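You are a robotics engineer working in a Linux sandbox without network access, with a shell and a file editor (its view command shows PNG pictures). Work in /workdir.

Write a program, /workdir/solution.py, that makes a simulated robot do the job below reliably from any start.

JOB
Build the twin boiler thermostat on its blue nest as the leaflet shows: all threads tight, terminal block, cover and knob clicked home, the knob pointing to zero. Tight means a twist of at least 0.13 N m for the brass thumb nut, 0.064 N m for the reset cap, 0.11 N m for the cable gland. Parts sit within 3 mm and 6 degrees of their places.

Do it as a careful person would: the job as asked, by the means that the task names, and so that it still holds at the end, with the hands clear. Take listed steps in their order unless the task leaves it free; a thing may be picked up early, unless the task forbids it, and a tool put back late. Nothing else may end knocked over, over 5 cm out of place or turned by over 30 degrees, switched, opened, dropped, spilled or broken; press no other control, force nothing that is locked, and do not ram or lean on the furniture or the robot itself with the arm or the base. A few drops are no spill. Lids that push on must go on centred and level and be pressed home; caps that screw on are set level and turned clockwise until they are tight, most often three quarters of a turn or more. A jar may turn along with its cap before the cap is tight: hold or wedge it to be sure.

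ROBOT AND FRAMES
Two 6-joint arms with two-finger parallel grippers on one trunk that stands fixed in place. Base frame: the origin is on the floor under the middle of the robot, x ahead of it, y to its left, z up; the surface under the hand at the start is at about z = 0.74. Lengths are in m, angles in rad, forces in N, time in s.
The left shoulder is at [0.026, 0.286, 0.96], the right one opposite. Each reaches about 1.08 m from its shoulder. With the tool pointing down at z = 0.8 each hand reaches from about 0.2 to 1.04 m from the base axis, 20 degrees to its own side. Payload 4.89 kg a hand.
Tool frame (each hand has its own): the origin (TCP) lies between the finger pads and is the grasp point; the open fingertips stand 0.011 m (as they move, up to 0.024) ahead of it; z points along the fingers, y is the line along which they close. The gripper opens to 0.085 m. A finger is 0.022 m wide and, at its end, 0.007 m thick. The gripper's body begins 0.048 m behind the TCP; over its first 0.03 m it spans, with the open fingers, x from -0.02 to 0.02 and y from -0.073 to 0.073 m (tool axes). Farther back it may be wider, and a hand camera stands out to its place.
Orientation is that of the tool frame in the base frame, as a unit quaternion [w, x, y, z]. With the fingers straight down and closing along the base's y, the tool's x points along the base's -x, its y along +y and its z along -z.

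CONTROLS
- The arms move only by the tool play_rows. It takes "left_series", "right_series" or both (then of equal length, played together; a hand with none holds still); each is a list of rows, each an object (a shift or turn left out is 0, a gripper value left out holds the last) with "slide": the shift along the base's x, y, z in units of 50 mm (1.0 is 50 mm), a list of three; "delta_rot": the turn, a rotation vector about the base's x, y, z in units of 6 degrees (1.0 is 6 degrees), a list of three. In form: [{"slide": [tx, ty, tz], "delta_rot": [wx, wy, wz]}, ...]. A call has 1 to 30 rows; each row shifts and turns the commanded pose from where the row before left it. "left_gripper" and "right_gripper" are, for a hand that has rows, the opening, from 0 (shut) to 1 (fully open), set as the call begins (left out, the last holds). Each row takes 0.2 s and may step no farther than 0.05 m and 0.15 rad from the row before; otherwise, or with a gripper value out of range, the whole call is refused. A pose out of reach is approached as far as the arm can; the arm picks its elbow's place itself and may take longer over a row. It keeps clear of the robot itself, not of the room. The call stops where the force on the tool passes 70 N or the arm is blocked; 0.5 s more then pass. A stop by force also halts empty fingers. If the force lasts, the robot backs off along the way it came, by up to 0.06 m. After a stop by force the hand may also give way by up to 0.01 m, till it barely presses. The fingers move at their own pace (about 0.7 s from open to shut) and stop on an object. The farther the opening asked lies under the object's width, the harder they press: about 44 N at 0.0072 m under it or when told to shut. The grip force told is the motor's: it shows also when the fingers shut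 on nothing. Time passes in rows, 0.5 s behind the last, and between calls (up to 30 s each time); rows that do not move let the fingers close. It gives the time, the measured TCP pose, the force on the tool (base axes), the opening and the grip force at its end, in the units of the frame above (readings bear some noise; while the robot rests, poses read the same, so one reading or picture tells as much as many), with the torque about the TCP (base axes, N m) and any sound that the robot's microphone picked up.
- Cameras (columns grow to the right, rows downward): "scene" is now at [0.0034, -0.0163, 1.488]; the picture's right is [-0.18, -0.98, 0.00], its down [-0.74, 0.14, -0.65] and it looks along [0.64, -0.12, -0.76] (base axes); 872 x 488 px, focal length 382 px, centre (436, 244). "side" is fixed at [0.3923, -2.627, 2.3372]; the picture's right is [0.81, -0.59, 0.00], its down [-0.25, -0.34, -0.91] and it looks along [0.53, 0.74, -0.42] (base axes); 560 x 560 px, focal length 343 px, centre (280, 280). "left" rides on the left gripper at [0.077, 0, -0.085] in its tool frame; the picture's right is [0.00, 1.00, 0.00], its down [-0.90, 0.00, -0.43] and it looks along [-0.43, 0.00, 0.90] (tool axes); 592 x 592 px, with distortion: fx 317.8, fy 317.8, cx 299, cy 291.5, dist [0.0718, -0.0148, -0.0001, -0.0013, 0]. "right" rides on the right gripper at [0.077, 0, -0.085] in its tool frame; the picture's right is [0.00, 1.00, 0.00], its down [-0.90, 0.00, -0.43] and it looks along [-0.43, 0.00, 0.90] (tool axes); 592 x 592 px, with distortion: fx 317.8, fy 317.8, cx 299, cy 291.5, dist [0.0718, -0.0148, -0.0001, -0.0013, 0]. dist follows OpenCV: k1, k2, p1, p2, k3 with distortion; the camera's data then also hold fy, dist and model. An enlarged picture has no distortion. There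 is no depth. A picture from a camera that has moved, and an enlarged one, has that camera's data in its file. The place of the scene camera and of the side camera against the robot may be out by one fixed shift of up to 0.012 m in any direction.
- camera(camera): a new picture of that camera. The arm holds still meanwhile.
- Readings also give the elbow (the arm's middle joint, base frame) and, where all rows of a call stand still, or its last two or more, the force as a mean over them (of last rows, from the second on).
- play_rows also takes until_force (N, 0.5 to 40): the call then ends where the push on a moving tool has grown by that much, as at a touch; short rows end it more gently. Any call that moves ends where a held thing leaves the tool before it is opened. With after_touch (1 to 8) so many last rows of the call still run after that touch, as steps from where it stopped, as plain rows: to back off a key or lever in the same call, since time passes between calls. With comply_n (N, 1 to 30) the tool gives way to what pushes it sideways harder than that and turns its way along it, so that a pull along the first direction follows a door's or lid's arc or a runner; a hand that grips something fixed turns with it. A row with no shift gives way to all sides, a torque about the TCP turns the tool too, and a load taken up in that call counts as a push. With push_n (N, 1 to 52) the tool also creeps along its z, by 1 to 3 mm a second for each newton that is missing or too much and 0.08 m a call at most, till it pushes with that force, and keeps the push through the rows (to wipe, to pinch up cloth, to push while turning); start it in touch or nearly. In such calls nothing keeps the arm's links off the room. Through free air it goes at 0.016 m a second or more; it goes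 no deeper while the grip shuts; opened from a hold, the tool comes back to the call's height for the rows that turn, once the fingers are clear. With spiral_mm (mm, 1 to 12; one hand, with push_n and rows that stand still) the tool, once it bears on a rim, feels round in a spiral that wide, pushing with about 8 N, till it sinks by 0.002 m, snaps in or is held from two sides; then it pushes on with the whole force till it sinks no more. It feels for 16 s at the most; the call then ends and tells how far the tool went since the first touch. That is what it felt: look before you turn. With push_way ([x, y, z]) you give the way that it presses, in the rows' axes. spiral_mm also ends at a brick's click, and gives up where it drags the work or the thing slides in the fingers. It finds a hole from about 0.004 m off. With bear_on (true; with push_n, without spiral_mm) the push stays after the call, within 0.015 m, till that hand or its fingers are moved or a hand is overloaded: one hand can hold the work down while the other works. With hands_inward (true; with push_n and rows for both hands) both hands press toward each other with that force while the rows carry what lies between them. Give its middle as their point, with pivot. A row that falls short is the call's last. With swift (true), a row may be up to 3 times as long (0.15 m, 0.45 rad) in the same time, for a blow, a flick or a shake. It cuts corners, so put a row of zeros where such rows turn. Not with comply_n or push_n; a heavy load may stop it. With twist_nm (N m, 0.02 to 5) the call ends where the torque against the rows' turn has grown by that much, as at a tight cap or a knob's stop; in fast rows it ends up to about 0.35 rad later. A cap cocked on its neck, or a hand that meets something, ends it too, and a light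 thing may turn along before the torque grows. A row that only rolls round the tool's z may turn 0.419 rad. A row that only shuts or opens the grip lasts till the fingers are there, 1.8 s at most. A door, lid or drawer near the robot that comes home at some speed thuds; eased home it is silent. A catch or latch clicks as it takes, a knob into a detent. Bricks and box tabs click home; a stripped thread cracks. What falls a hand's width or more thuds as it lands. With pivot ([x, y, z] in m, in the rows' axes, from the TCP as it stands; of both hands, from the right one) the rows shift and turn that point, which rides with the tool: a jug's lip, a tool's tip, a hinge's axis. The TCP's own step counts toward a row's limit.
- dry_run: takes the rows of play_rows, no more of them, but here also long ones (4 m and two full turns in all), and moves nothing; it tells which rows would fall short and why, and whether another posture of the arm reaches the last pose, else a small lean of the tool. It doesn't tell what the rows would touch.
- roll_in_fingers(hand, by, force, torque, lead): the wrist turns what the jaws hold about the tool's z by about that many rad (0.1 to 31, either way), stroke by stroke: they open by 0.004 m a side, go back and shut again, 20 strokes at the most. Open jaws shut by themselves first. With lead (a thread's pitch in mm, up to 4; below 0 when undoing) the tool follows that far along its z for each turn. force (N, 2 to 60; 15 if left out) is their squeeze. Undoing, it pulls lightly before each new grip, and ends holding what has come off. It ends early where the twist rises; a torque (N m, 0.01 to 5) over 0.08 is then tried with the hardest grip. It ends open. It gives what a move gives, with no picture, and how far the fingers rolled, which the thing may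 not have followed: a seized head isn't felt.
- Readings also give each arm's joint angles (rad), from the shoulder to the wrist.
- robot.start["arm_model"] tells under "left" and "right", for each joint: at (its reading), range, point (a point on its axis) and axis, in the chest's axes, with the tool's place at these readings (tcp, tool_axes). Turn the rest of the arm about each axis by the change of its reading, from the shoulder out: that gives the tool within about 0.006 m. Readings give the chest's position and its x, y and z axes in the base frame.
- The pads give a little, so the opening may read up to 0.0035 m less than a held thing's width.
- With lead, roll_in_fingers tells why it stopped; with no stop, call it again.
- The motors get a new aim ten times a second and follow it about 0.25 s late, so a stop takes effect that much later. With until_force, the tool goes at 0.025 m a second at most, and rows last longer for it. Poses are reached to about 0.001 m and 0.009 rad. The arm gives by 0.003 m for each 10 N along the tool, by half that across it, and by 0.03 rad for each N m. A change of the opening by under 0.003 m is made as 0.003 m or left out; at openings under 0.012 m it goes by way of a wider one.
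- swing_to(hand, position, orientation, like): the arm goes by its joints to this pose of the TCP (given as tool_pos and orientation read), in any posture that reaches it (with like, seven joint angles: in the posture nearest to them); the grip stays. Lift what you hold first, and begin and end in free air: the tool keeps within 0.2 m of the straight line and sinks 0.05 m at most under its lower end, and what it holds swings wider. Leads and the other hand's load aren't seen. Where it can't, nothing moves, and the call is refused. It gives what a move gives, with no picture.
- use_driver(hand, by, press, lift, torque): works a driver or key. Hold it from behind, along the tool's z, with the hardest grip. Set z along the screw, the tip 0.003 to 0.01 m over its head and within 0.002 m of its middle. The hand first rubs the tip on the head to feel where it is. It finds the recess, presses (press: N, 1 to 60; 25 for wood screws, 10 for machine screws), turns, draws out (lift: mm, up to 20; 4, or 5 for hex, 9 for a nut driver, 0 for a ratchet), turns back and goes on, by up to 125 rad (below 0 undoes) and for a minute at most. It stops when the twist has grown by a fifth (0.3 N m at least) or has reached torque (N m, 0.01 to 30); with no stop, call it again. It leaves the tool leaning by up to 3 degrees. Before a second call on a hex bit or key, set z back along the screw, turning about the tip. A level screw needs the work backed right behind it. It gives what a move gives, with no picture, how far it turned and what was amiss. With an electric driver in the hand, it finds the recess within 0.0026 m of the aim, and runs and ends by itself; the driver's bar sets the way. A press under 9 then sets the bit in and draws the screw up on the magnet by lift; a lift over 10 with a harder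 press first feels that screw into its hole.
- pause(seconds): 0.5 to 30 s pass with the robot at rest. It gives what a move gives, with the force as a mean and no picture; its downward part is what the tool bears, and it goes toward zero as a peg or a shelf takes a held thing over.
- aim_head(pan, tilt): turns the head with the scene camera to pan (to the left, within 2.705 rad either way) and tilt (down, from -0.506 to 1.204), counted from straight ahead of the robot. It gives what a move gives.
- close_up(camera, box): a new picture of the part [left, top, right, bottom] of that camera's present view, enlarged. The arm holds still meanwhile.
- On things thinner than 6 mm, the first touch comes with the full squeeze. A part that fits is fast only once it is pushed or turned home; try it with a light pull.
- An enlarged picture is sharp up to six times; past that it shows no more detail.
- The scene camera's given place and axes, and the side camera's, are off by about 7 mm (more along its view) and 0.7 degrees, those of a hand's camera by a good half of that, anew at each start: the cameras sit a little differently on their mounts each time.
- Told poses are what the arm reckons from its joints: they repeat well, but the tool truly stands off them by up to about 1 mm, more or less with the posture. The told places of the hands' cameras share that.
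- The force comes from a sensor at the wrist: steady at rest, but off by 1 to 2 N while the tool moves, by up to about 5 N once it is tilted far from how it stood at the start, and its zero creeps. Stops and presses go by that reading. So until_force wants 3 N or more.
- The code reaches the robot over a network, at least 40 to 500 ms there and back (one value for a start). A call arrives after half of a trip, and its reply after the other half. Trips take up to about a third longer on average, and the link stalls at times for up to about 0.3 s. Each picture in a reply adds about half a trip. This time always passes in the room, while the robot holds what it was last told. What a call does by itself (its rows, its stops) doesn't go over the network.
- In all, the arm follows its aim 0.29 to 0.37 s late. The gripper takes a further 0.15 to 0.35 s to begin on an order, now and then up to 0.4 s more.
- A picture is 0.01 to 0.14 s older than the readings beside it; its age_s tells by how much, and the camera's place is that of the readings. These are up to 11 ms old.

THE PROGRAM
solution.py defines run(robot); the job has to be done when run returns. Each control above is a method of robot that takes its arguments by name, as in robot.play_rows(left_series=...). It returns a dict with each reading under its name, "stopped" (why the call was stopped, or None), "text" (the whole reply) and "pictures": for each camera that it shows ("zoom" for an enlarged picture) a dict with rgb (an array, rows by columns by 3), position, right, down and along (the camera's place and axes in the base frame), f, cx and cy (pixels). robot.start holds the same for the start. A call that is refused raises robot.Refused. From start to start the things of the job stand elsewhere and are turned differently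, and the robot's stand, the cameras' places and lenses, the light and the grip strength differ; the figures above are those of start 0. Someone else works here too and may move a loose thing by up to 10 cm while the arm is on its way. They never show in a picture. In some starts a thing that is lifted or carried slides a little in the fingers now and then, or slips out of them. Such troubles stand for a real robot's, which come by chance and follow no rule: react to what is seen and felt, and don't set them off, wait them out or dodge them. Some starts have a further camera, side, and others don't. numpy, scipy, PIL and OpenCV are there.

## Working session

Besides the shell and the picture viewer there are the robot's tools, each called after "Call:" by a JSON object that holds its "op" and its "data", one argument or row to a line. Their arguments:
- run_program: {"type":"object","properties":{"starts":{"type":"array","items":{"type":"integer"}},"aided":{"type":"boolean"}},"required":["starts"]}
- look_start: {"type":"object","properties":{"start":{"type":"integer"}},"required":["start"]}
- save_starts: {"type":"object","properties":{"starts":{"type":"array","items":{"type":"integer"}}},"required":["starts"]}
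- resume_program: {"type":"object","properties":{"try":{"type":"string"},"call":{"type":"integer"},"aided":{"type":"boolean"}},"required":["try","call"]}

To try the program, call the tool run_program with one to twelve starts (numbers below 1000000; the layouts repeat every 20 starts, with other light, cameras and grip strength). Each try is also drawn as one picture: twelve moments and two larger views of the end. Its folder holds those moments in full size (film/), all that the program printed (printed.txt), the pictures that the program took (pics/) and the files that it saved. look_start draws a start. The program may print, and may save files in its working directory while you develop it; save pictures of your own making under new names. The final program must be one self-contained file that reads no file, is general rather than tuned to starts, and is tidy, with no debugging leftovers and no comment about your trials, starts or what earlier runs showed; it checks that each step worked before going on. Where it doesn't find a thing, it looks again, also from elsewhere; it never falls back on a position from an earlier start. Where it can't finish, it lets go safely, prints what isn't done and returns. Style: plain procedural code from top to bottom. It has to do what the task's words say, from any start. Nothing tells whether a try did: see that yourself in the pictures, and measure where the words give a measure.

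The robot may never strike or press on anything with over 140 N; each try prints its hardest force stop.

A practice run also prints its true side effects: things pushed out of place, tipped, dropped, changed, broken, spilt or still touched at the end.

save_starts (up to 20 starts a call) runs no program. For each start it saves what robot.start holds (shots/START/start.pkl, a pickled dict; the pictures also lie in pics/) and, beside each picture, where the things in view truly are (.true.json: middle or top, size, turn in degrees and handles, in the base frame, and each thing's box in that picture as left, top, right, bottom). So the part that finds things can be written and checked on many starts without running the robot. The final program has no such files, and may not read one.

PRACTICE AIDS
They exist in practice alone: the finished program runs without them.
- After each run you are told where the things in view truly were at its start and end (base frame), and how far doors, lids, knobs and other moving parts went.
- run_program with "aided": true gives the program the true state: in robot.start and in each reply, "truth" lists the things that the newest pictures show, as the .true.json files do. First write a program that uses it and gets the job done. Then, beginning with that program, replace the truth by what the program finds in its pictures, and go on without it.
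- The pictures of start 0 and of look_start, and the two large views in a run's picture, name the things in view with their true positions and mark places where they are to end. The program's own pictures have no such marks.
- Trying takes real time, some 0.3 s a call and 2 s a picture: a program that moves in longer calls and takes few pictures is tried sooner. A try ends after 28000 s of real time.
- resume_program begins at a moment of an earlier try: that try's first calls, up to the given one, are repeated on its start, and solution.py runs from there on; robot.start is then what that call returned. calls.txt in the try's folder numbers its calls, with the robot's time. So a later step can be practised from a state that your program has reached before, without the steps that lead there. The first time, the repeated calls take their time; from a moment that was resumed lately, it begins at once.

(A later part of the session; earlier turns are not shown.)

Call:
{"op": "run_program", "data": {
  "starts": [64,65,66,67,68,69,70,71]
}}

```text
start 64: the program ran to its end; ended at 1750 s after 869 calls; force stops 0; side effects: none; picture: runs/019_start64/film.png
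truly, at the start (base frame, m): thermostat chassis middle [0.593, 0.17, 0.783], turned -90.0 degrees; bulb sensor middle [0.815, -0.025, 0.751], turned -166.0 degrees; ceramic switch deck middle [0.579, 0.342, 0.755], turned 93.0 degrees; push pin middle [0.521, 0.26, 0.75], turned -117.0 degrees; copper contact blade middle [0.692, 0.158, 0.744], turned -143.0 degrees; return spring middle [0.794, -0.083, 0.747], turned 169.0 degrees; bulb sensor middle [0.816, 0.098, 0.751], turned 96.0 degrees; ceramic switch deck middle [0.948, 0.313, 0.755], turned -146.0 degrees; push pin middle [0.693, 0.274, 0.75], turned -19.0 degrees; copper contact blade middle [0.763, 0.403, 0.744], turned 171.0 degrees; return spring middle [0.737, -0.192, 0.747], turned -118.0 degrees; spindle bridge middle [0.62, -0.126, 0.764], turned 72.0 degrees; dial bezel middle [0.556, -0.495, 0.744], turned 0.0 degrees; terminal block middle [0.548, -0.143, 0.748], turned 177.0 degrees; brass thumb nut middle [0.577, -0.286, 0.745], turned -144.0 degrees; brass thumb nut middle [0.656, -0.31, 0.745], turned 38.0 degrees
truly, at the end (base frame, m): thermostat chassis middle [0.72, -0.05, 0.845], turned -90.0 degrees; bulb sensor middle [0.72, -0.063, 0.791], turned -64.0 degrees; ceramic switch deck middle [0.72, -0.063, 0.847], turned -90.0 degrees; push pin middle [0.72, -0.062, 0.84], turned -124.0 degrees; copper contact blade middle [0.719, -0.015, 0.855], turned 90.0 degrees; bulb sensor middle [0.72, -0.015, 0.791], turned -76.0 degrees; ceramic switch deck middle [0.72, -0.015, 0.847], turned -90.0 degrees; push pin middle [0.719, -0.015, 0.84], turned -109.0 degrees; copper contact blade middle [0.72, -0.062, 0.855], turned 90.0 degrees; return spring middle [0.719, -0.03, 0.859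], turned -58.0 degrees; spindle bridge middle [0.72, -0.038, 0.885], turned -90.0 degrees; dial bezel middle [0.72, -0.014, 0.891], turned 14.0 degrees; terminal block middle [0.72, -0.121, 0.824], turned -90.0 degrees; thermostat cover middle [0.72, -0.05, 0.854], turned -90.0 degrees; pointer knob middle [0.72, -0.014, 0.901], turned -91.0 degrees; reset cap middle [0.72, -0.062, 0.895], turned -39.0 degrees
The thermostat is built.

start 65: the program ran to its end; ended at 1851 s after 903 calls; force stops 0; side effects: none; picture: runs/019_start65/film.png
truly, at the start (base frame, m): thermostat chassis middle [0.499, 0.109, 0.781], turned 110.0 degrees; bulb sensor middle [0.783, 0.5, 0.751], turned -150.0 degrees; ceramic switch deck middle [0.607, 0.489, 0.755], turned 56.0 degrees; push pin middle [0.729, 0.396, 0.75], turned 52.0 degrees; copper contact blade middle [0.47, 0.398, 0.744], turned -49.0 degrees; return spring middle [0.684, -0.109, 0.747], turned 163.0 degrees; bulb sensor middle [0.592, 0.221, 0.751], turned -171.0 degrees; ceramic switch deck middle [0.463, 0.488, 0.755], turned -111.0 degrees; push pin middle [0.479, 0.24, 0.75], turned -168.0 degrees; copper contact blade middle [0.802, 0.395, 0.744], turned -90.0 degrees; return spring middle [0.768, -0.105, 0.747], turned 97.0 degrees; spindle bridge middle [0.719, 0.187, 0.76], turned 175.0 degrees; dial bezel middle [0.667, -0.394, 0.744], turned -45.0 degrees; terminal block middle [0.768, 0.093, 0.748], turned -71.0 degrees; brass thumb nut middle [0.47, -0.165, 0.745], turned -102.0 degrees; brass thumb nut middle [0.552, -0.052, 0.745], turned 90.0 degrees
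truly, at the end (base frame, m): thermostat chassis middle [0.62, 0.05, 0.845], turned -90.0 degrees; bulb sensor middle [0.62, 0.087, 0.791], turned -102.0 degrees; ceramic switch deck middle [0.62, 0.038, 0.847], turned -91.0 degrees; push pin middle [0.62, 0.086, 0.84], turned -80.0 degrees; copper contact blade middle [0.619, 0.039, 0.855], turned -90.0 degrees; bulb sensor middle [0.62, 0.038, 0.791], turned -135.0 degrees; ceramic switch deck middle [0.62, 0.086, 0.847], turned -90.0 degrees; push pin middle [0.62, 0.038, 0.84], turned 101.0 degrees; copper contact blade middle [0.619, 0.086, 0.855], turned 90.0 degrees; spindle bridge middle [0.62, 0.062, 0.885], turned -90.0 degrees; dial bezel middle [0.62, 0.086, 0.891], turned -15.0 degrees; terminal block middle [0.62, -0.021, 0.824], turned -90.0 degrees; thermostat cover middle [0.62, 0.05, 0.854], turned -90.0 degrees; pointer knob middle [0.62, 0.086, 0.901], turned -91.0 degrees; reset cap middle [0.62, 0.038, 0.895], turned 112.0 degrees; cable gland middle [0.62, -0.014, 0.898], turned 157.0 degrees
The thermostat is built.

start 66: the program ran to its end; ended at 938 s after 606 calls; force stops 0; side effects: none; picture: runs/019_start66/film.png
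truly, at the start (base frame, m): thermostat chassis middle [0.746, 0.439, 0.775], turned -137.0 degrees; bulb sensor middle [0.48, 0.313, 0.756], turned -18.0 degrees; ceramic switch deck middle [0.492, 0.504, 0.755], turned 47.0 degrees; push pin middle [0.647, 0.166, 0.75], turned -15.0 degrees; copper contact blade middle [0.612, 0.346, 0.744], turned 178.0 degrees; return spring middle [0.606, -0.092, 0.747], turned -85.0 degrees; bulb sensor middle [0.612, 0.223, 0.751], turned -141.0 degrees; ceramic switch deck middle [0.493, 0.158, 0.755], turned -125.0 degrees; push pin middle [0.614, 0.291, 0.75], turned -153.0 degrees; copper contact blade middle [0.672, 0.271, 0.744], turned 96.0 degrees; return spring middle [0.58, -0.389, 0.747], turned -121.0 degrees; spindle bridge middle [0.494, -0.051, 0.758], turned -51.0 degrees; dial bezel middle [0.513, -0.179, 0.744], turned 173.0 degrees; terminal block middle [0.86, -0.248, 0.748], turned -65.0 degrees; brass thumb nut middle [0.731, -0.23, 0.745], turned -57.0 degrees; brass thumb nut middle [0.689, -0.181, 0.745], turned -39.0 degrees
truly, at the end (base frame, m): 
Not done: blade, spring, spring, terminal, bridge, nut, nut, cover, gland, cap, bezel, knob

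start 67: the program ran to its end; ended at 1324 s after 792 calls; force stops 0; side effects: none; picture: runs/019_start67/film.png
truly, at the start (base frame, m): thermostat chassis middle [0.508, 0.191, 0.783], turned -100.0 degrees; bulb sensor middle [0.548, 0.0, 0.751], turned 20.0 degrees; ceramic switch deck middle [0.718, 0.337, 0.755], turned -22.0 degrees; push pin middle [0.641, 0.231, 0.75], turned 132.0 degrees; copper contact blade middle [0.543, 0.419, 0.744], turned 2.0 degrees; return spring middle [0.702, 0.055, 0.747], turned -113.0 degrees; bulb sensor middle [0.628, 0.468, 0.751], turned -9.0 degrees; ceramic switch deck middle [0.779, 0.194, 0.755], turned -99.0 degrees; push pin middle [0.741, 0.111, 0.75], turned 116.0 degrees; copper contact blade middle [0.481, 0.409, 0.744], turned 130.0 degrees; return spring middle [0.758, -0.276, 0.747], turned 49.0 degrees; spindle bridge middle [0.493, -0.002, 0.767], turned -90.0 degrees; dial bezel middle [0.666, -0.511, 0.744], turned 103.0 degrees; terminal block middle [0.748, 0.003, 0.748], turned -141.0 degrees; brass thumb nut middle [0.417, -0.073, 0.745], turned 108.0 degrees; brass thumb nut middle [0.703, -0.205, 0.745], turned -114.0 degrees
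truly, at the end (base frame, m): thermostat chassis middle [0.62, -0.05, 0.845], turned -90.0 degrees; bulb sensor middle [0.62, -0.014, 0.791], turned 8.0 degrees; ceramic switch deck middle [0.62, -0.014, 0.847], turned -90.0 degrees; push pin middle [0.62, -0.062, 0.84], turned 43.0 degrees; copper contact blade middle [0.62, -0.061, 0.855], turned -90.0 degrees; return spring middle [0.619, -0.029, 0.859], turned 157.0 degrees; bulb sensor middle [0.62, -0.062, 0.791], turned -117.0 degrees; ceramic switch deck middle [0.62, -0.062, 0.847], turned -90.0 degrees; copper contact blade middle [0.619, -0.014, 0.855], turned 90.0 degrees; spindle bridge middle [0.62, -0.038, 0.885], turned -90.0 degrees; dial bezel middle [0.62, -0.013, 0.891], turned 133.0 degrees; terminal block middle [0.62, -0.121, 0.824], turned -90.0 degrees; thermostat cover middle [0.62, -0.05, 0.854], turned -90.0 degrees; pointer knob middle [0.62, -0.014, 0.901], turned -90.0 degrees; reset cap middle [0.62, -0.062, 0.895], turned 111.0 degrees; cable gland middle [0.62, -0.114, 0.898], turned -19.0 degrees
The thermostat is built.

start 68: the program ran to its end; ended at 1034 s after 528 calls; force stops 0; side effects: tw sensor0 on the floor; picture: runs/019_start68/film.png
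truly, at the start (base frame, m): thermostat chassis middle [0.495, 0.285, 0.783], turned -90.0 degrees; bulb sensor middle [0.81, 0.386, 0.751], turned -119.0 degrees; ceramic switch deck middle [0.464, 0.452, 0.755], turned 106.0 degrees; push pin middle [0.605, 0.329, 0.75], turned 117.0 degrees; copper contact blade middle [0.678, 0.512, 0.744], turned -51.0 degrees; return spring middle [0.511, 0.165, 0.747], turned 30.0 degrees; bulb sensor middle [0.603, 0.187, 0.755], turned -155.0 degrees; ceramic switch deck middle [0.721, 0.095, 0.755], turned 19.0 degrees; push pin middle [0.444, 0.175, 0.75], turned 169.0 degrees; copper contact blade middle [0.547, 0.279, 0.744], turned 155.0 degrees; return spring middle [0.635, -0.097, 0.747], turned 66.0 degrees; spindle bridge middle [0.539, 0.088, 0.768], turned 5.0 degrees; dial bezel middle [0.623, -0.286, 0.744], turned 178.0 degrees; terminal block middle [0.491, -0.138, 0.748], turned -11.0 degrees; brass thumb nut middle [0.683, -0.123, 0.745], turned 1.0 degrees; brass thumb nut middle [0.778, -0.244, 0.745], turned -3.0 degrees
truly, at the end (base frame, m): thermostat chassis middle [0.62, 0.05, 0.845], turned -90.0 degrees; bulb sensor middle [0.722, 0.413, 0.038], turned 142.0 degrees; ceramic switch deck middle [0.464, 0.452, 0.755], turned 106.0 degrees; push pin middle [0.605, 0.329, 0.75], turned 117.0 degrees; copper contact blade middle [0.678, 0.512, 0.744], turned -51.0 degrees; return spring middle [0.511, 0.165, 0.747], turned 30.0 degrees; bulb sensor middle [0.62, 0.086, 0.791], turned -82.0 degrees; ceramic switch deck middle [0.721, 0.095, 0.755], turned 19.0 degrees; push pin middle [0.444, 0.175, 0.75], turned 169.0 degrees; copper contact blade middle [0.547, 0.279, 0.744], turned 155.0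 degrees; spindle bridge middle [0.572, -0.41, 0.758], turned 0.0 degrees; dial bezel middle [0.623, -0.286, 0.744], turned 178.0 degrees; terminal block middle [0.491, -0.138, 0.748], turned -11.0 degrees; brass thumb nut middle [0.683, -0.123, 0.745], turned 1.0 degrees; brass thumb nut middle [0.778, -0.244, 0.745], turned -3.0 degrees; thermostat cover middle [0.771, -0.03, 0.769], turned -86.0 degrees
Not done: sensor, deck, deck, pin, pin, blade, blade, spring, spring, terminal, bridge, nut, nut, cover, gland, cap, bezel, knob

start 69: the program ran to its end; ended at 1917 s after 953 calls; force stops 0; side effects: none; picture: runs/019_start69/film.png
truly, at the start (base frame, m): thermostat chassis middle [0.589, 0.103, 0.783], turned -63.0 degrees; bulb sensor middle [0.853, 0.265, 0.751], turned 106.0 degrees; ceramic switch deck middle [0.826, -0.062, 0.755], turned 41.0 degrees; push pin middle [0.82, 0.355, 0.75], turned 51.0 degrees; copper contact blade middle [0.761, 0.103, 0.744], turned 103.0 degrees; return spring middle [0.65, -0.369, 0.747], turned -171.0 degrees; bulb sensor middle [0.743, -0.075, 0.758], turned -49.0 degrees; ceramic switch deck middle [0.715, 0.238, 0.755], turned -15.0 degrees; copper contact blade middle [0.708, 0.107, 0.744], turned 162.0 degrees; return spring middle [0.673, -0.51, 0.747], turned -98.0 degrees; spindle bridge middle [0.604, -0.202, 0.758], turned 153.0 degrees; dial bezel middle [0.896, -0.269, 0.744], turned 43.0 degrees; terminal block middle [0.613, -0.494, 0.748], turned 9.0 degrees; brass thumb nut middle [0.561, -0.035, 0.745], turned -46.0 degrees; brass thumb nut middle [0.548, -0.479, 0.745], turned 11.0 degrees; thermostat cover middle [0.824, -0.241, 0.769], turned 51.0 degrees
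truly, at the end (base frame, m): thermostat chassis middle [0.72, -0.1, 0.845], turned -90.0 degrees; bulb sensor middle [0.72, -0.113, 0.791], turned -121.0 degrees; ceramic switch deck middle [0.72, -0.113, 0.847], turned -90.0 degrees; push pin middle [0.72, -0.065, 0.84], turned -40.0 degrees; copper contact blade middle [0.72, -0.113, 0.855], turned -90.0 degrees; bulb sensor middle [0.72, -0.064, 0.791], turned 65.0 degrees; ceramic switch deck middle [0.72, -0.065, 0.847], turned -90.0 degrees; copper contact blade middle [0.72, -0.065, 0.855], turned 88.0 degrees; spindle bridge middle [0.72, -0.088, 0.885], turned -91.0 degrees; dial bezel middle [0.721, -0.064, 0.891], turned 87.0 degrees; brass thumb nut middle [0.72, -0.028, 0.875], turned 31.0 degrees; thermostat cover middle [0.72, -0.1, 0.854], turned -90.0 degrees; pointer knob middle [0.72, -0.064, 0.901], turned -90.0 degrees; reset cap middle [0.72, -0.112, 0.895], turned -146.0 degrees; cable gland middle [0.72, -0.164, 0.898], turned 158.0 degrees
The thermostat is built.

start 70: the program ran to its end; ended at 1322 s after 772 calls; force stops 0; side effects: none; picture: runs/019_start70/film.png
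truly, at the start (base frame, m): thermostat chassis middle [0.621, 0.233, 0.775], turned 54.0 degrees; bulb sensor middle [0.932, 0.362, 0.751], turned 138.0 degrees; ceramic switch deck middle [0.728, 0.424, 0.755], turned 119.0 degrees; push pin middle [0.723, 0.139, 0.75], turned 92.0 degrees; copper contact blade middle [0.592, 0.411, 0.744], turned 101.0 degrees; return spring middle [0.733, -0.079, 0.747], turned -97.0 degrees; bulb sensor middle [0.832, 0.181, 0.751], turned 2.0 degrees; ceramic switch deck middle [0.502, -0.22, 0.755], turned 153.0 degrees; push pin middle [0.578, 0.418, 0.75], turned -41.0 degrees; copper contact blade middle [0.644, 0.139, 0.744], turned -162.0 degrees; return spring middle [0.833, -0.049, 0.747], turned -11.0 degrees; spindle bridge middle [0.766, 0.037, 0.763], turned -14.0 degrees; dial bezel middle [0.783, -0.462, 0.744], turned -172.0 degrees; terminal block middle [0.615, -0.384, 0.748], turned 131.0 degrees; brass thumb nut middle [0.589, -0.301, 0.745], turned -108.0 degrees; brass thumb nut middle [0.498, -0.323, 0.745], turned 66.0 degrees
truly, at the end (base frame, m): thermostat chassis middle [0.67, -0.05, 0.845], turned -90.0 degrees; bulb sensor middle [0.67, -0.061, 0.791], turned -165.0 degrees; ceramic switch deck middle [0.67, -0.061, 0.847], turned -90.0 degrees; push pin middle [0.67, -0.061, 0.84], turned 2.0 degrees; copper contact blade middle [0.67, -0.061, 0.855], turned -89.0 degrees; bulb sensor middle [0.67, -0.014, 0.791], turned 60.0 degrees; push pin middle [0.669, -0.014, 0.84], turned -145.0 degrees; copper contact blade middle [0.669, -0.013, 0.855], turned 90.0 degrees; return spring middle [0.669, -0.029, 0.859], turned -10.0 degrees; spindle bridge middle [0.669, -0.037, 0.885], turned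 -90.0 degrees; dial bezel middle [0.67, -0.013, 0.891], turned -127.0 degrees; thermostat cover middle [0.67, -0.05, 0.854], turned -90.0 degrees; pointer knob middle [0.669, -0.013, 0.901], turned -91.0 degrees; reset cap middle [0.67, -0.062, 0.895], turned -75.0 degrees; cable gland middle [0.67, -0.114, 0.898], turned -50.0 degrees
The thermostat is built.

start 71: the program ran to its end; ended at 1405 s after 730 calls; force stops 0; side effects: none; picture: runs/019_start71/film.png
truly, at the start (base frame, m): thermostat chassis middle [0.543, 0.088, 0.773], turned 91.0 degrees; bulb sensor middle [0.745, 0.436, 0.751], turned 91.0 degrees; ceramic switch deck middle [0.555, 0.377, 0.755], turned 11.0 degrees; push pin middle [0.802, 0.088, 0.75], turned -35.0 degrees; copper contact blade middle [0.843, 0.433, 0.744], turned -83.0 degrees; return spring middle [0.691, -0.203, 0.747], turned -52.0 degrees; bulb sensor middle [0.685, -0.051, 0.755], turned 146.0 degrees; ceramic switch deck middle [0.862, 0.205, 0.755], turned 169.0 degrees; push pin middle [0.639, 0.309, 0.75], turned -128.0 degrees; copper contact blade middle [0.547, 0.304, 0.744], turned -116.0 degrees; return spring middle [0.634, -0.285, 0.747], turned -157.0 degrees; spindle bridge middle [0.536, -0.096, 0.758], turned -98.0 degrees; dial bezel middle [0.749, -0.523, 0.744], turned -80.0 degrees; terminal block middle [0.596, -0.301, 0.748], turned 158.0 degrees; brass thumb nut middle [0.621, 0.066, 0.745], turned 157.0 degrees; brass thumb nut middle [0.582, -0.433, 0.745], turned -11.0 degrees
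truly, at the end (base frame, m): thermostat chassis middle [0.72, -0.05, 0.845], turned -90.0 degrees; bulb sensor middle [0.72, -0.062, 0.791], turned -104.0 degrees; ceramic switch deck middle [0.72, -0.014, 0.847], turned -89.0 degrees; push pin middle [0.72, -0.062, 0.84], turned 146.0 degrees; copper contact blade middle [0.72, -0.014, 0.855], turned 92.0 degrees; return spring middle [0.721, -0.078, 0.859], turned -67.0 degrees; bulb sensor middle [0.72, -0.013, 0.791], turned 108.0 degrees; push pin middle [0.72, -0.014, 0.84], turned 82.0 degrees; copper contact blade middle [0.72, -0.062, 0.855], turned 90.0 degrees; spindle bridge middle [0.72, -0.037, 0.885], turned -90.0 degrees; dial bezel middle [0.72, -0.014, 0.891], turned -21.0 degrees; brass thumb nut middle [0.72, 0.022, 0.875], turned -135.0 degrees; thermostat cover middle [0.72, -0.05, 0.854], turned -90.0 degrees; pointer knob middle [0.72, -0.013, 0.901], turned -91.0 degrees; reset cap middle [0.72, -0.062, 0.895], turned -53.0 degrees; cable gland middle [0.72, -0.114, 0.898], turned 117.0 degrees
The thermostat is built.
```

```bash
cd /workdir; ls runs/019_start66 runs/019_start68; ls runs/019_start68/pics | wc -l; head -5 runs/019_start68/calls.txt | cut -c1-300; wc -l runs/019_start6[68]/calls.txt
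```

```text
runs/019_start66:
calls.txt
film
film.png
pics
printed.txt
solution.py

runs/019_start68:
calls.txt
film
film.png
pics
printed.txt
solution.py
552
1 6.2 s play_rows
2 6.4 s close_up
3 12.4 s play_rows
4 16.1 s play_rows
5 16.2 s close_up
  606 runs/019_start66/calls.txt
  528 runs/019_start68/calls.txt
 1134 total
```

View /workdir/runs/019_start68/film.png

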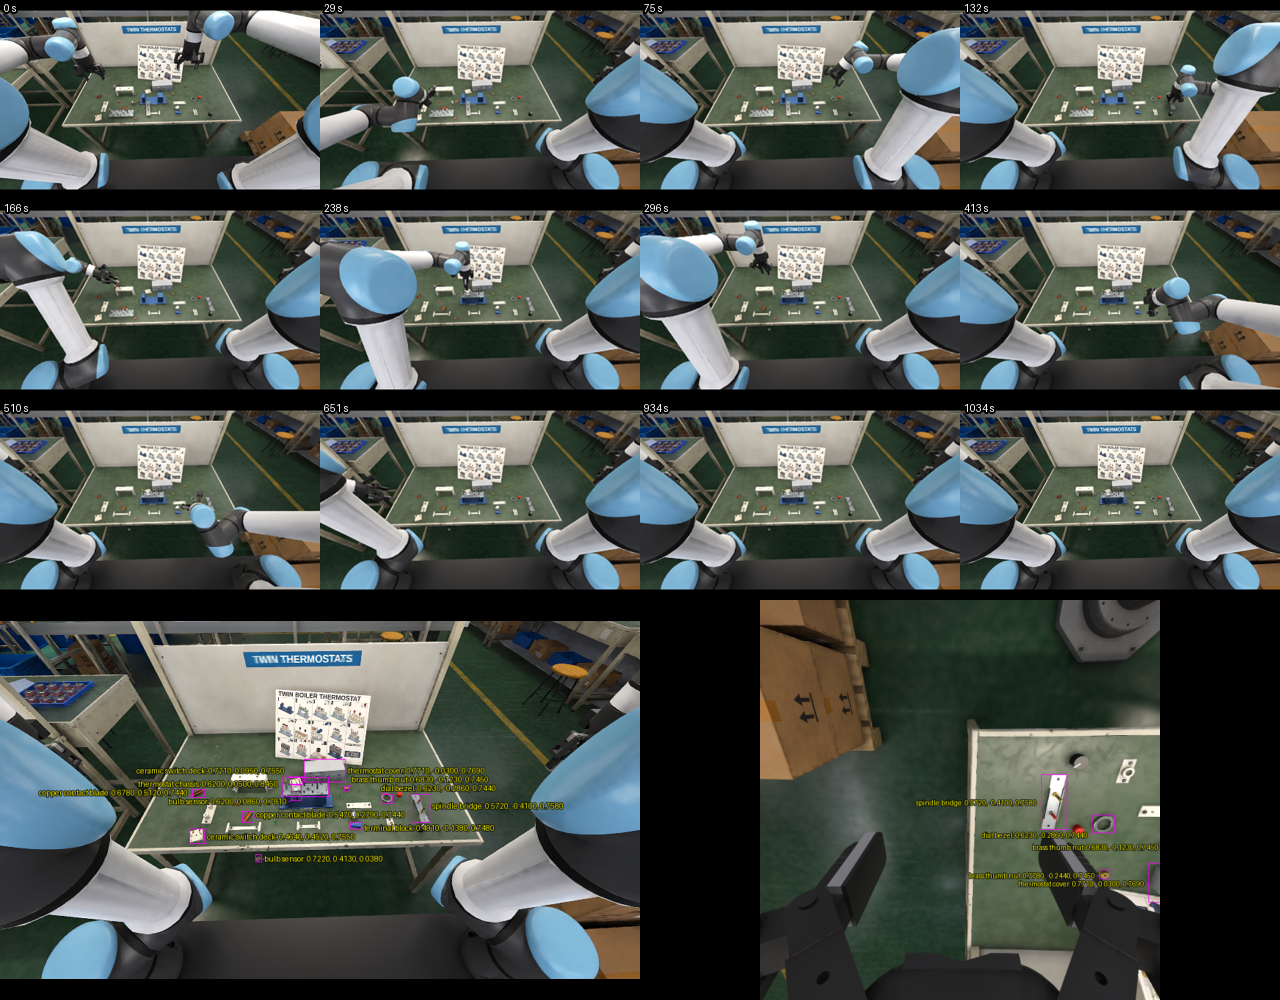

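View /workdir/runs/019_start66/film.png

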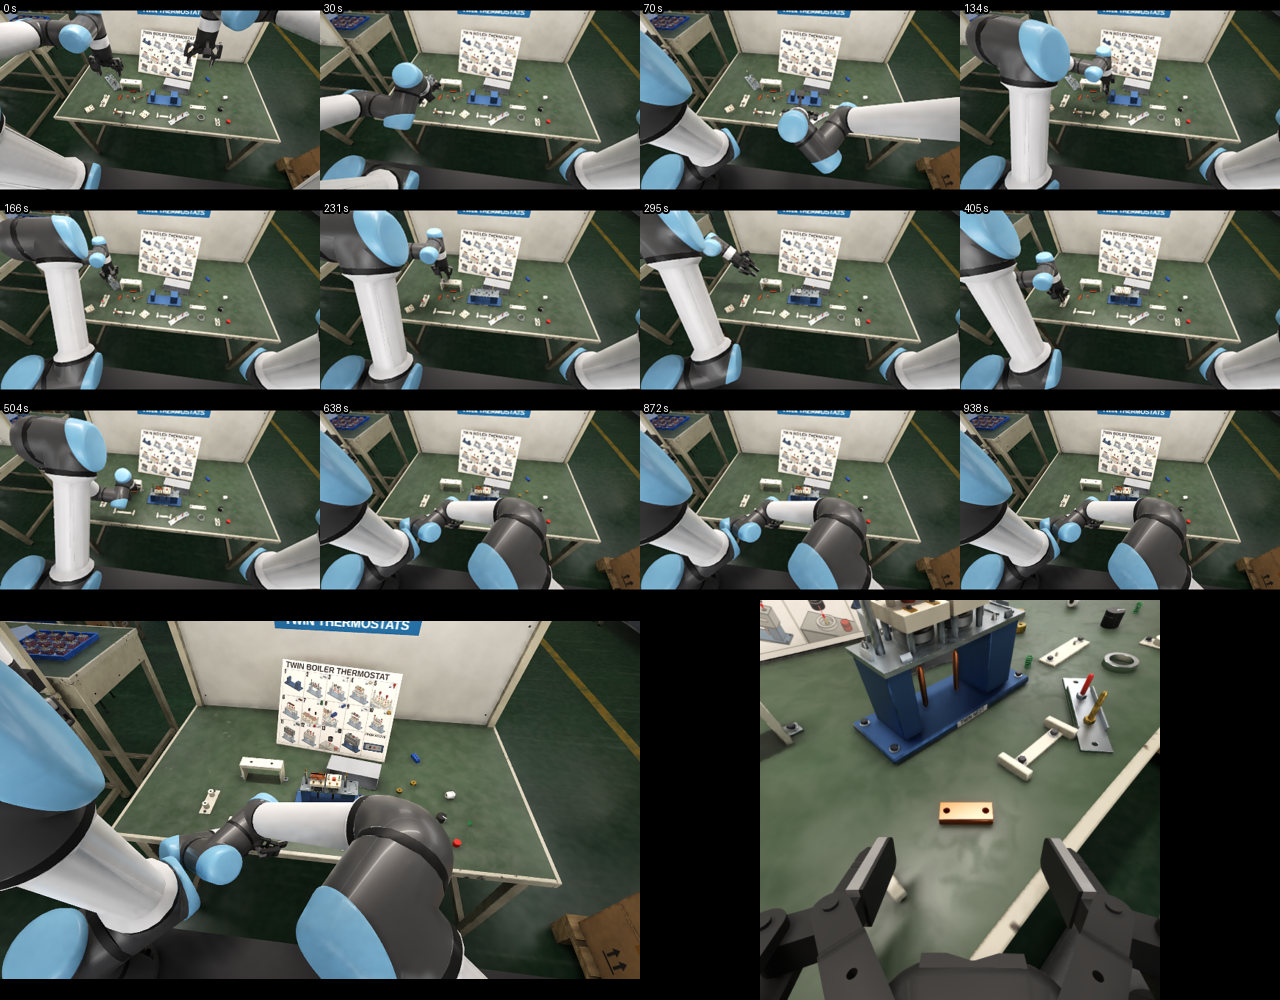

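```bash
cd /workdir; awk '$2>225 && $2<420' runs/019_start68/calls.txt | tr '\n' ';' | cut -c1-4500; echo; echo; awk '$2>490' runs/019_start66/calls.txt | tr '\n' ';' | cut -c1-6000; ls runs/019_start68/pics | head -8; ls runs/019_start68/film
```

```text
125 225.2 s close_up;126 226.6 s play_rows;127 228.2 s play_rows;128 228.3 s close_up;129 228.6 s close_up;130 229.8 s play_rows;131 234.9 s play_rows;132 236.3 s play_rows;133 238.4 s play_rows;134 238.5 s close_up;135 247.3 s play_rows;136 247.4 s close_up;137 248.7 s play_rows;138 250.9 s play_rows;139 251.0 s close_up;140 252.7 s play_rows;141 254.8 s play_rows;142 255.0 s close_up;143 257.2 s play_rows;144 261.6 s play_rows;145 261.7 s close_up;146 262.1 s close_up;147 263.4 s play_rows;148 264.9 s play_rows;149 265.1 s close_up;150 265.4 s close_up;151 266.5 s play_rows;152 271.8 s play_rows;153 273.1 s play_rows;154 275.3 s play_rows;155 275.4 s close_up;156 280.2 s play_rows;157 280.4 s close_up;158 281.4 s play_rows;159 283.6 s play_rows;160 283.7 s close_up;161 285.4 s play_rows;162 286.9 s play_rows;163 287.1 s close_up;164 289.4 s play_rows;165 291.0 s play_rows;166 291.9 s play_rows;167 293.4 s play_rows;168 295.6 s play_rows;169 301.0 s play_rows;170 301.1 s close_up;171 304.0 s play_rows;172 304.2 s close_up;173 308.3 s play_rows;174 308.4 s close_up;175 312.1 s play_rows;176 312.2 s close_up;177 327.8 s play_rows;178 330.9 s play_rows;179 331.1 s close_up;180 334.9 s play_rows;181 335.1 s close_up;182 340.8 s play_rows;183 340.9 s close_up;184 352.8 s play_rows;185 352.9 s close_up;186 353.1 s close_up;187 355.6 s play_rows;188 355.7 s close_up;189 355.9 s close_up;190 359.2 s play_rows;191 359.4 s close_up;192 366.9 s play_rows;193 369.0 s play_rows;194 369.2 s close_up;195 369.4 s close_up;196 372.2 s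 play_rows;197 372.3 s close_up;198 376.9 s play_rows;199 377.0 s close_up;200 377.2 s close_up;201 379.5 s play_rows;202 379.7 s close_up;203 379.9 s close_up;204 382.2 s play_rows;205 382.4 s close_up;206 387.2 s play_rows;207 391.6 s play_rows;208 391.7 s close_up;209 391.9 s close_up;210 394.3 s play_rows;211 394.5 s close_up;212 394.7 s close_up;213 397.3 s play_rows;214 397.4 s close_up;215 404.4 s play_rows;216 405.5 s play_rows;217 405.6 s close_up;218 405.8 s close_up;219 412.7 s play_rows;220 416.3 s play_rows;221 416.4 s close_up;222 416.6 s close_up;223 418.5 s play_rows;224 418.6 s close_up;


284 496.4 s play_rows;285 496.7 s close_up;286 498.0 s play_rows;287 500.2 s play_rows;288 500.5 s close_up;289 502.3 s play_rows;290 504.4 s play_rows;291 506.1 s play_rows;292 508.3 s play_rows;293 513.0 s play_rows;294 513.2 s close_up;295 516.2 s play_rows;296 516.5 s close_up;297 520.6 s play_rows;298 520.9 s close_up;299 524.7 s play_rows;300 524.9 s close_up;301 542.6 s play_rows;302 548.1 s play_rows;303 548.3 s close_up;304 549.7 s play_rows;305 551.9 s play_rows;306 552.2 s close_up;307 554.2 s play_rows;308 556.2 s play_rows;309 556.4 s close_up;310 559.3 s play_rows;311 564.1 s play_rows;312 564.3 s close_up;313 566.2 s play_rows;314 567.8 s play_rows;315 568.0 s close_up;316 569.3 s play_rows;317 571.2 s play_rows;318 572.6 s play_rows;319 574.9 s play_rows;320 575.1 s close_up;321 588.0 s play_rows;322 588.2 s close_up;323 590.5 s play_rows;324 592.7 s play_rows;325 593.0 s close_up;326 594.9 s play_rows;327 596.9 s play_rows;328 597.1 s close_up;329 599.5 s play_rows;330 606.3 s play_rows;331 606.5 s close_up;332 608.4 s play_rows;333 610.1 s play_rows;334 610.3 s close_up;335 611.6 s play_rows;336 613.4 s play_rows;337 614.8 s play_rows;338 616.6 s play_rows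;339 616.8 s close_up;340 618.4 s play_rows;341 619.6 s play_rows;342 620.7 s play_rows;343 621.8 s play_rows;344 622.9 s play_rows;345 624.2 s play_rows;346 625.4 s play_rows;347 626.5 s play_rows;348 628.5 s play_rows;349 629.6 s play_rows;350 630.7 s play_rows;351 632.0 s play_rows;352 633.0 s play_rows;353 634.1 s play_rows;354 635.2 s play_rows;355 636.3 s play_rows;356 637.4 s play_rows;357 638.5 s play_rows;358 639.6 s play_rows;359 640.8 s play_rows;360 641.9 s play_rows;361 643.1 s play_rows;362 644.7 s play_rows;363 645.9 s play_rows;364 647.0 s play_rows;365 648.1 s play_rows;366 649.2 s play_rows;367 650.4 s play_rows;368 651.4 s play_rows;369 652.5 s play_rows;370 653.7 s play_rows;371 654.8 s play_rows;372 655.9 s play_rows;373 657.4 s play_rows;374 658.6 s play_rows;375 659.9 s play_rows;376 661.0 s play_rows;377 662.4 s play_rows;378 663.5 s play_rows;379 664.7 s play_rows;380 665.8 s play_rows;381 667.3 s play_rows;382 668.4 s play_rows;383 669.6 s play_rows;384 670.7 s play_rows;385 672.0 s play_rows;386 673.1 s play_rows;387 674.4 s play_rows;388 675.5 s play_rows;389 676.6 s play_rows;390 677.7 s play_rows;391 679.3 s play_rows;392 680.4 s play_rows;393 681.6 s play_rows;394 682.7 s play_rows;395 684.2 s play_rows;396 685.5 s play_rows;397 686.6 s play_rows;398 687.8 s play_rows;399 689.0 s play_rows;400 690.3 s play_rows;401 691.5 s play_rows;402 693.0 s play_rows;403 694.3 s play_rows;404 695.5 s play_rows;405 696.7 s play_rows;406 698.3 s play_rows;407 699.4 s play_rows;408 700.5 s play_rows;409 701.6 s play_rows;410 702.9 s play_rows;411 704.0 s play_rows;412 705.1 s play_rows;413 706.1 s play_rows;414 707.5 s play_rows;415 708.6 s play_rows;416 709.8 s play_rows;417 710.9 s play_rows;418 712.0 s play_rows;419 713.1 s play_rows;420 714.4 s play_rows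;421 715.5 s play_rows;422 716.7 s play_rows;423 717.8 s play_rows;424 719.3 s play_rows;425 720.4 s play_rows;426 721.5 s play_rows;427 722.6 s play_rows;428 724.0 s play_rows;429 725.3 s play_rows;430 726.4 s play_rows;431 727.5 s play_rows;432 728.7 s play_rows;433 729.9 s play_rows;434 731.1 s play_rows;435 732.3 s play_rows;436 733.7 s play_rows;437 734.8 s play_rows;438 735.9 s play_rows;439 737.1 s play_rows;440 738.6 s play_rows;441 739.6 s play_rows;442 740.8 s play_rows;443 741.9 s play_rows;444 743.1 s play_rows;445 744.2 s play_rows;446 745.4 s play_rows;447 746.5 s play_rows;448 747.7 s play_rows;449 748.8 s play_rows;450 750.2 s play_rows;451 751.3 s play_rows;452 752.4 s play_rows;453 753.4 s play_rows;454 754.6 s play_rows;455 755.7 s play_rows;456 756.9 s play_rows;457 757.9 s play_rows;458 759.1 s play_rows;459 760.2 s play_rows;460 761.5 s play_rows;461 762.6 s play_rows;462 763.8 s play_rows;463 764.8 s play_rows;464 766.4 s play_rows;465 767.8 s play_rows;466 768.9 s play_rows;467 770.1 s play_rows;468 771.3 s play_rows;469 772.9 s play_rows;470 774.2 s play_rows;471 775.4 s play_rows;472 776.8 s play_rows;473 778.2 s play_rows;474 779.3 s play_rows;475 780.5 s play_rows;476 781.6 s play_rows;477 783.1 s play_rows;478 784.2 s play_rows;479 785.4 s play_rows;480 786.5 s play_rows;481 787.8 s play_rows;482 788.9 s play_rows;483 790.0 s play_rows;484 791.2 s play_rows;485 792.4 s play_rows;486 793.5 s play_rows;487 794.7 s play_rows;488 795.8 s play_rows;489 797.0 s play_rows;490 798.1 s play_rows;491 799.5 s play_rows;492 800.6 s play_rows;493 801.8 s play_rows;494 802.9 s play_rows;495 804.5 s play_rows;496 805.7 s play_rows;497 806.9 s play_rows;498 808.2 s play_rows;499 809.5 s play_rows;500 810.8 s play_rows;501 812.0 s play_rows;502 813.5 s play_rows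;503 814.7 s play_rows;504 815.8 s play_rows;505 817.0 s play_rows;506 818.5 s play_rows;507 819.6 s play_rows;508 820.9 s play_rows;509 822.0 s play_rows;510 823.4 s play_rows;511 824.5 s play_rows;512 825.7 s play_rows;513 826.8 s play_rows;514 828.1 s play_rows;515 829.2 s play_rows;516 830.4 s play_rows;517 831.5 s play_rows;518 832.7 s play_rows;519 833.9 s play_rows;520 835.1 s play_rows;521 836.2 s play_rows;522 837.5 s play_rows;523 838.5 s play_rows;524 840.0 s play_rows;525 841.2 s play_rows;526 842.4 s play_rows;527 843.5 s play_rows;528 845.0 s play_rows;529 846.3 s play_rows;530 847.4 s play_rows;531 848.8 s play_rows;532 850.0 s play_rows;533 851.3 s play_rows;534 852.5 s play_rows;535 854.0 s play_rows;536 855.3 s play_rows;537 856.4 s play_rows;538 857.7 s play_rows;539 859.5 s play_rows;540 860.6 s play_rows;541 861.8 s play_rows;542 862.9 s play_rows;543 864.2 s play_rows;544 865.3 s play_rows;545 866.4 s play_rows;546 867.4 s play_rows;547 868.8 s play_rows;548 870.0 s play_rows;549 871.2 s play_rows;550 872.2 s play_rows;551 873.4 s play_rows;552 874.5 s play_rows;553 875.8 s play_rows;554 876.9 s play_rows;555 878.1 s play_rows;556 879.2 s play_rows;557 880.7 s 
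000_left.json
000_left.png
000_right.json
000_right.png
000_scene.json
000_scene.png
000_side.json
000_side.png
00_0s.png
01_29s.png
02_75s.png
03_132s.png
04_166s.png
05_238s.png
06_296s.png
07_413s.png
08_510s.png
09_651s.png
10_934s.png
11_1034s.png
```

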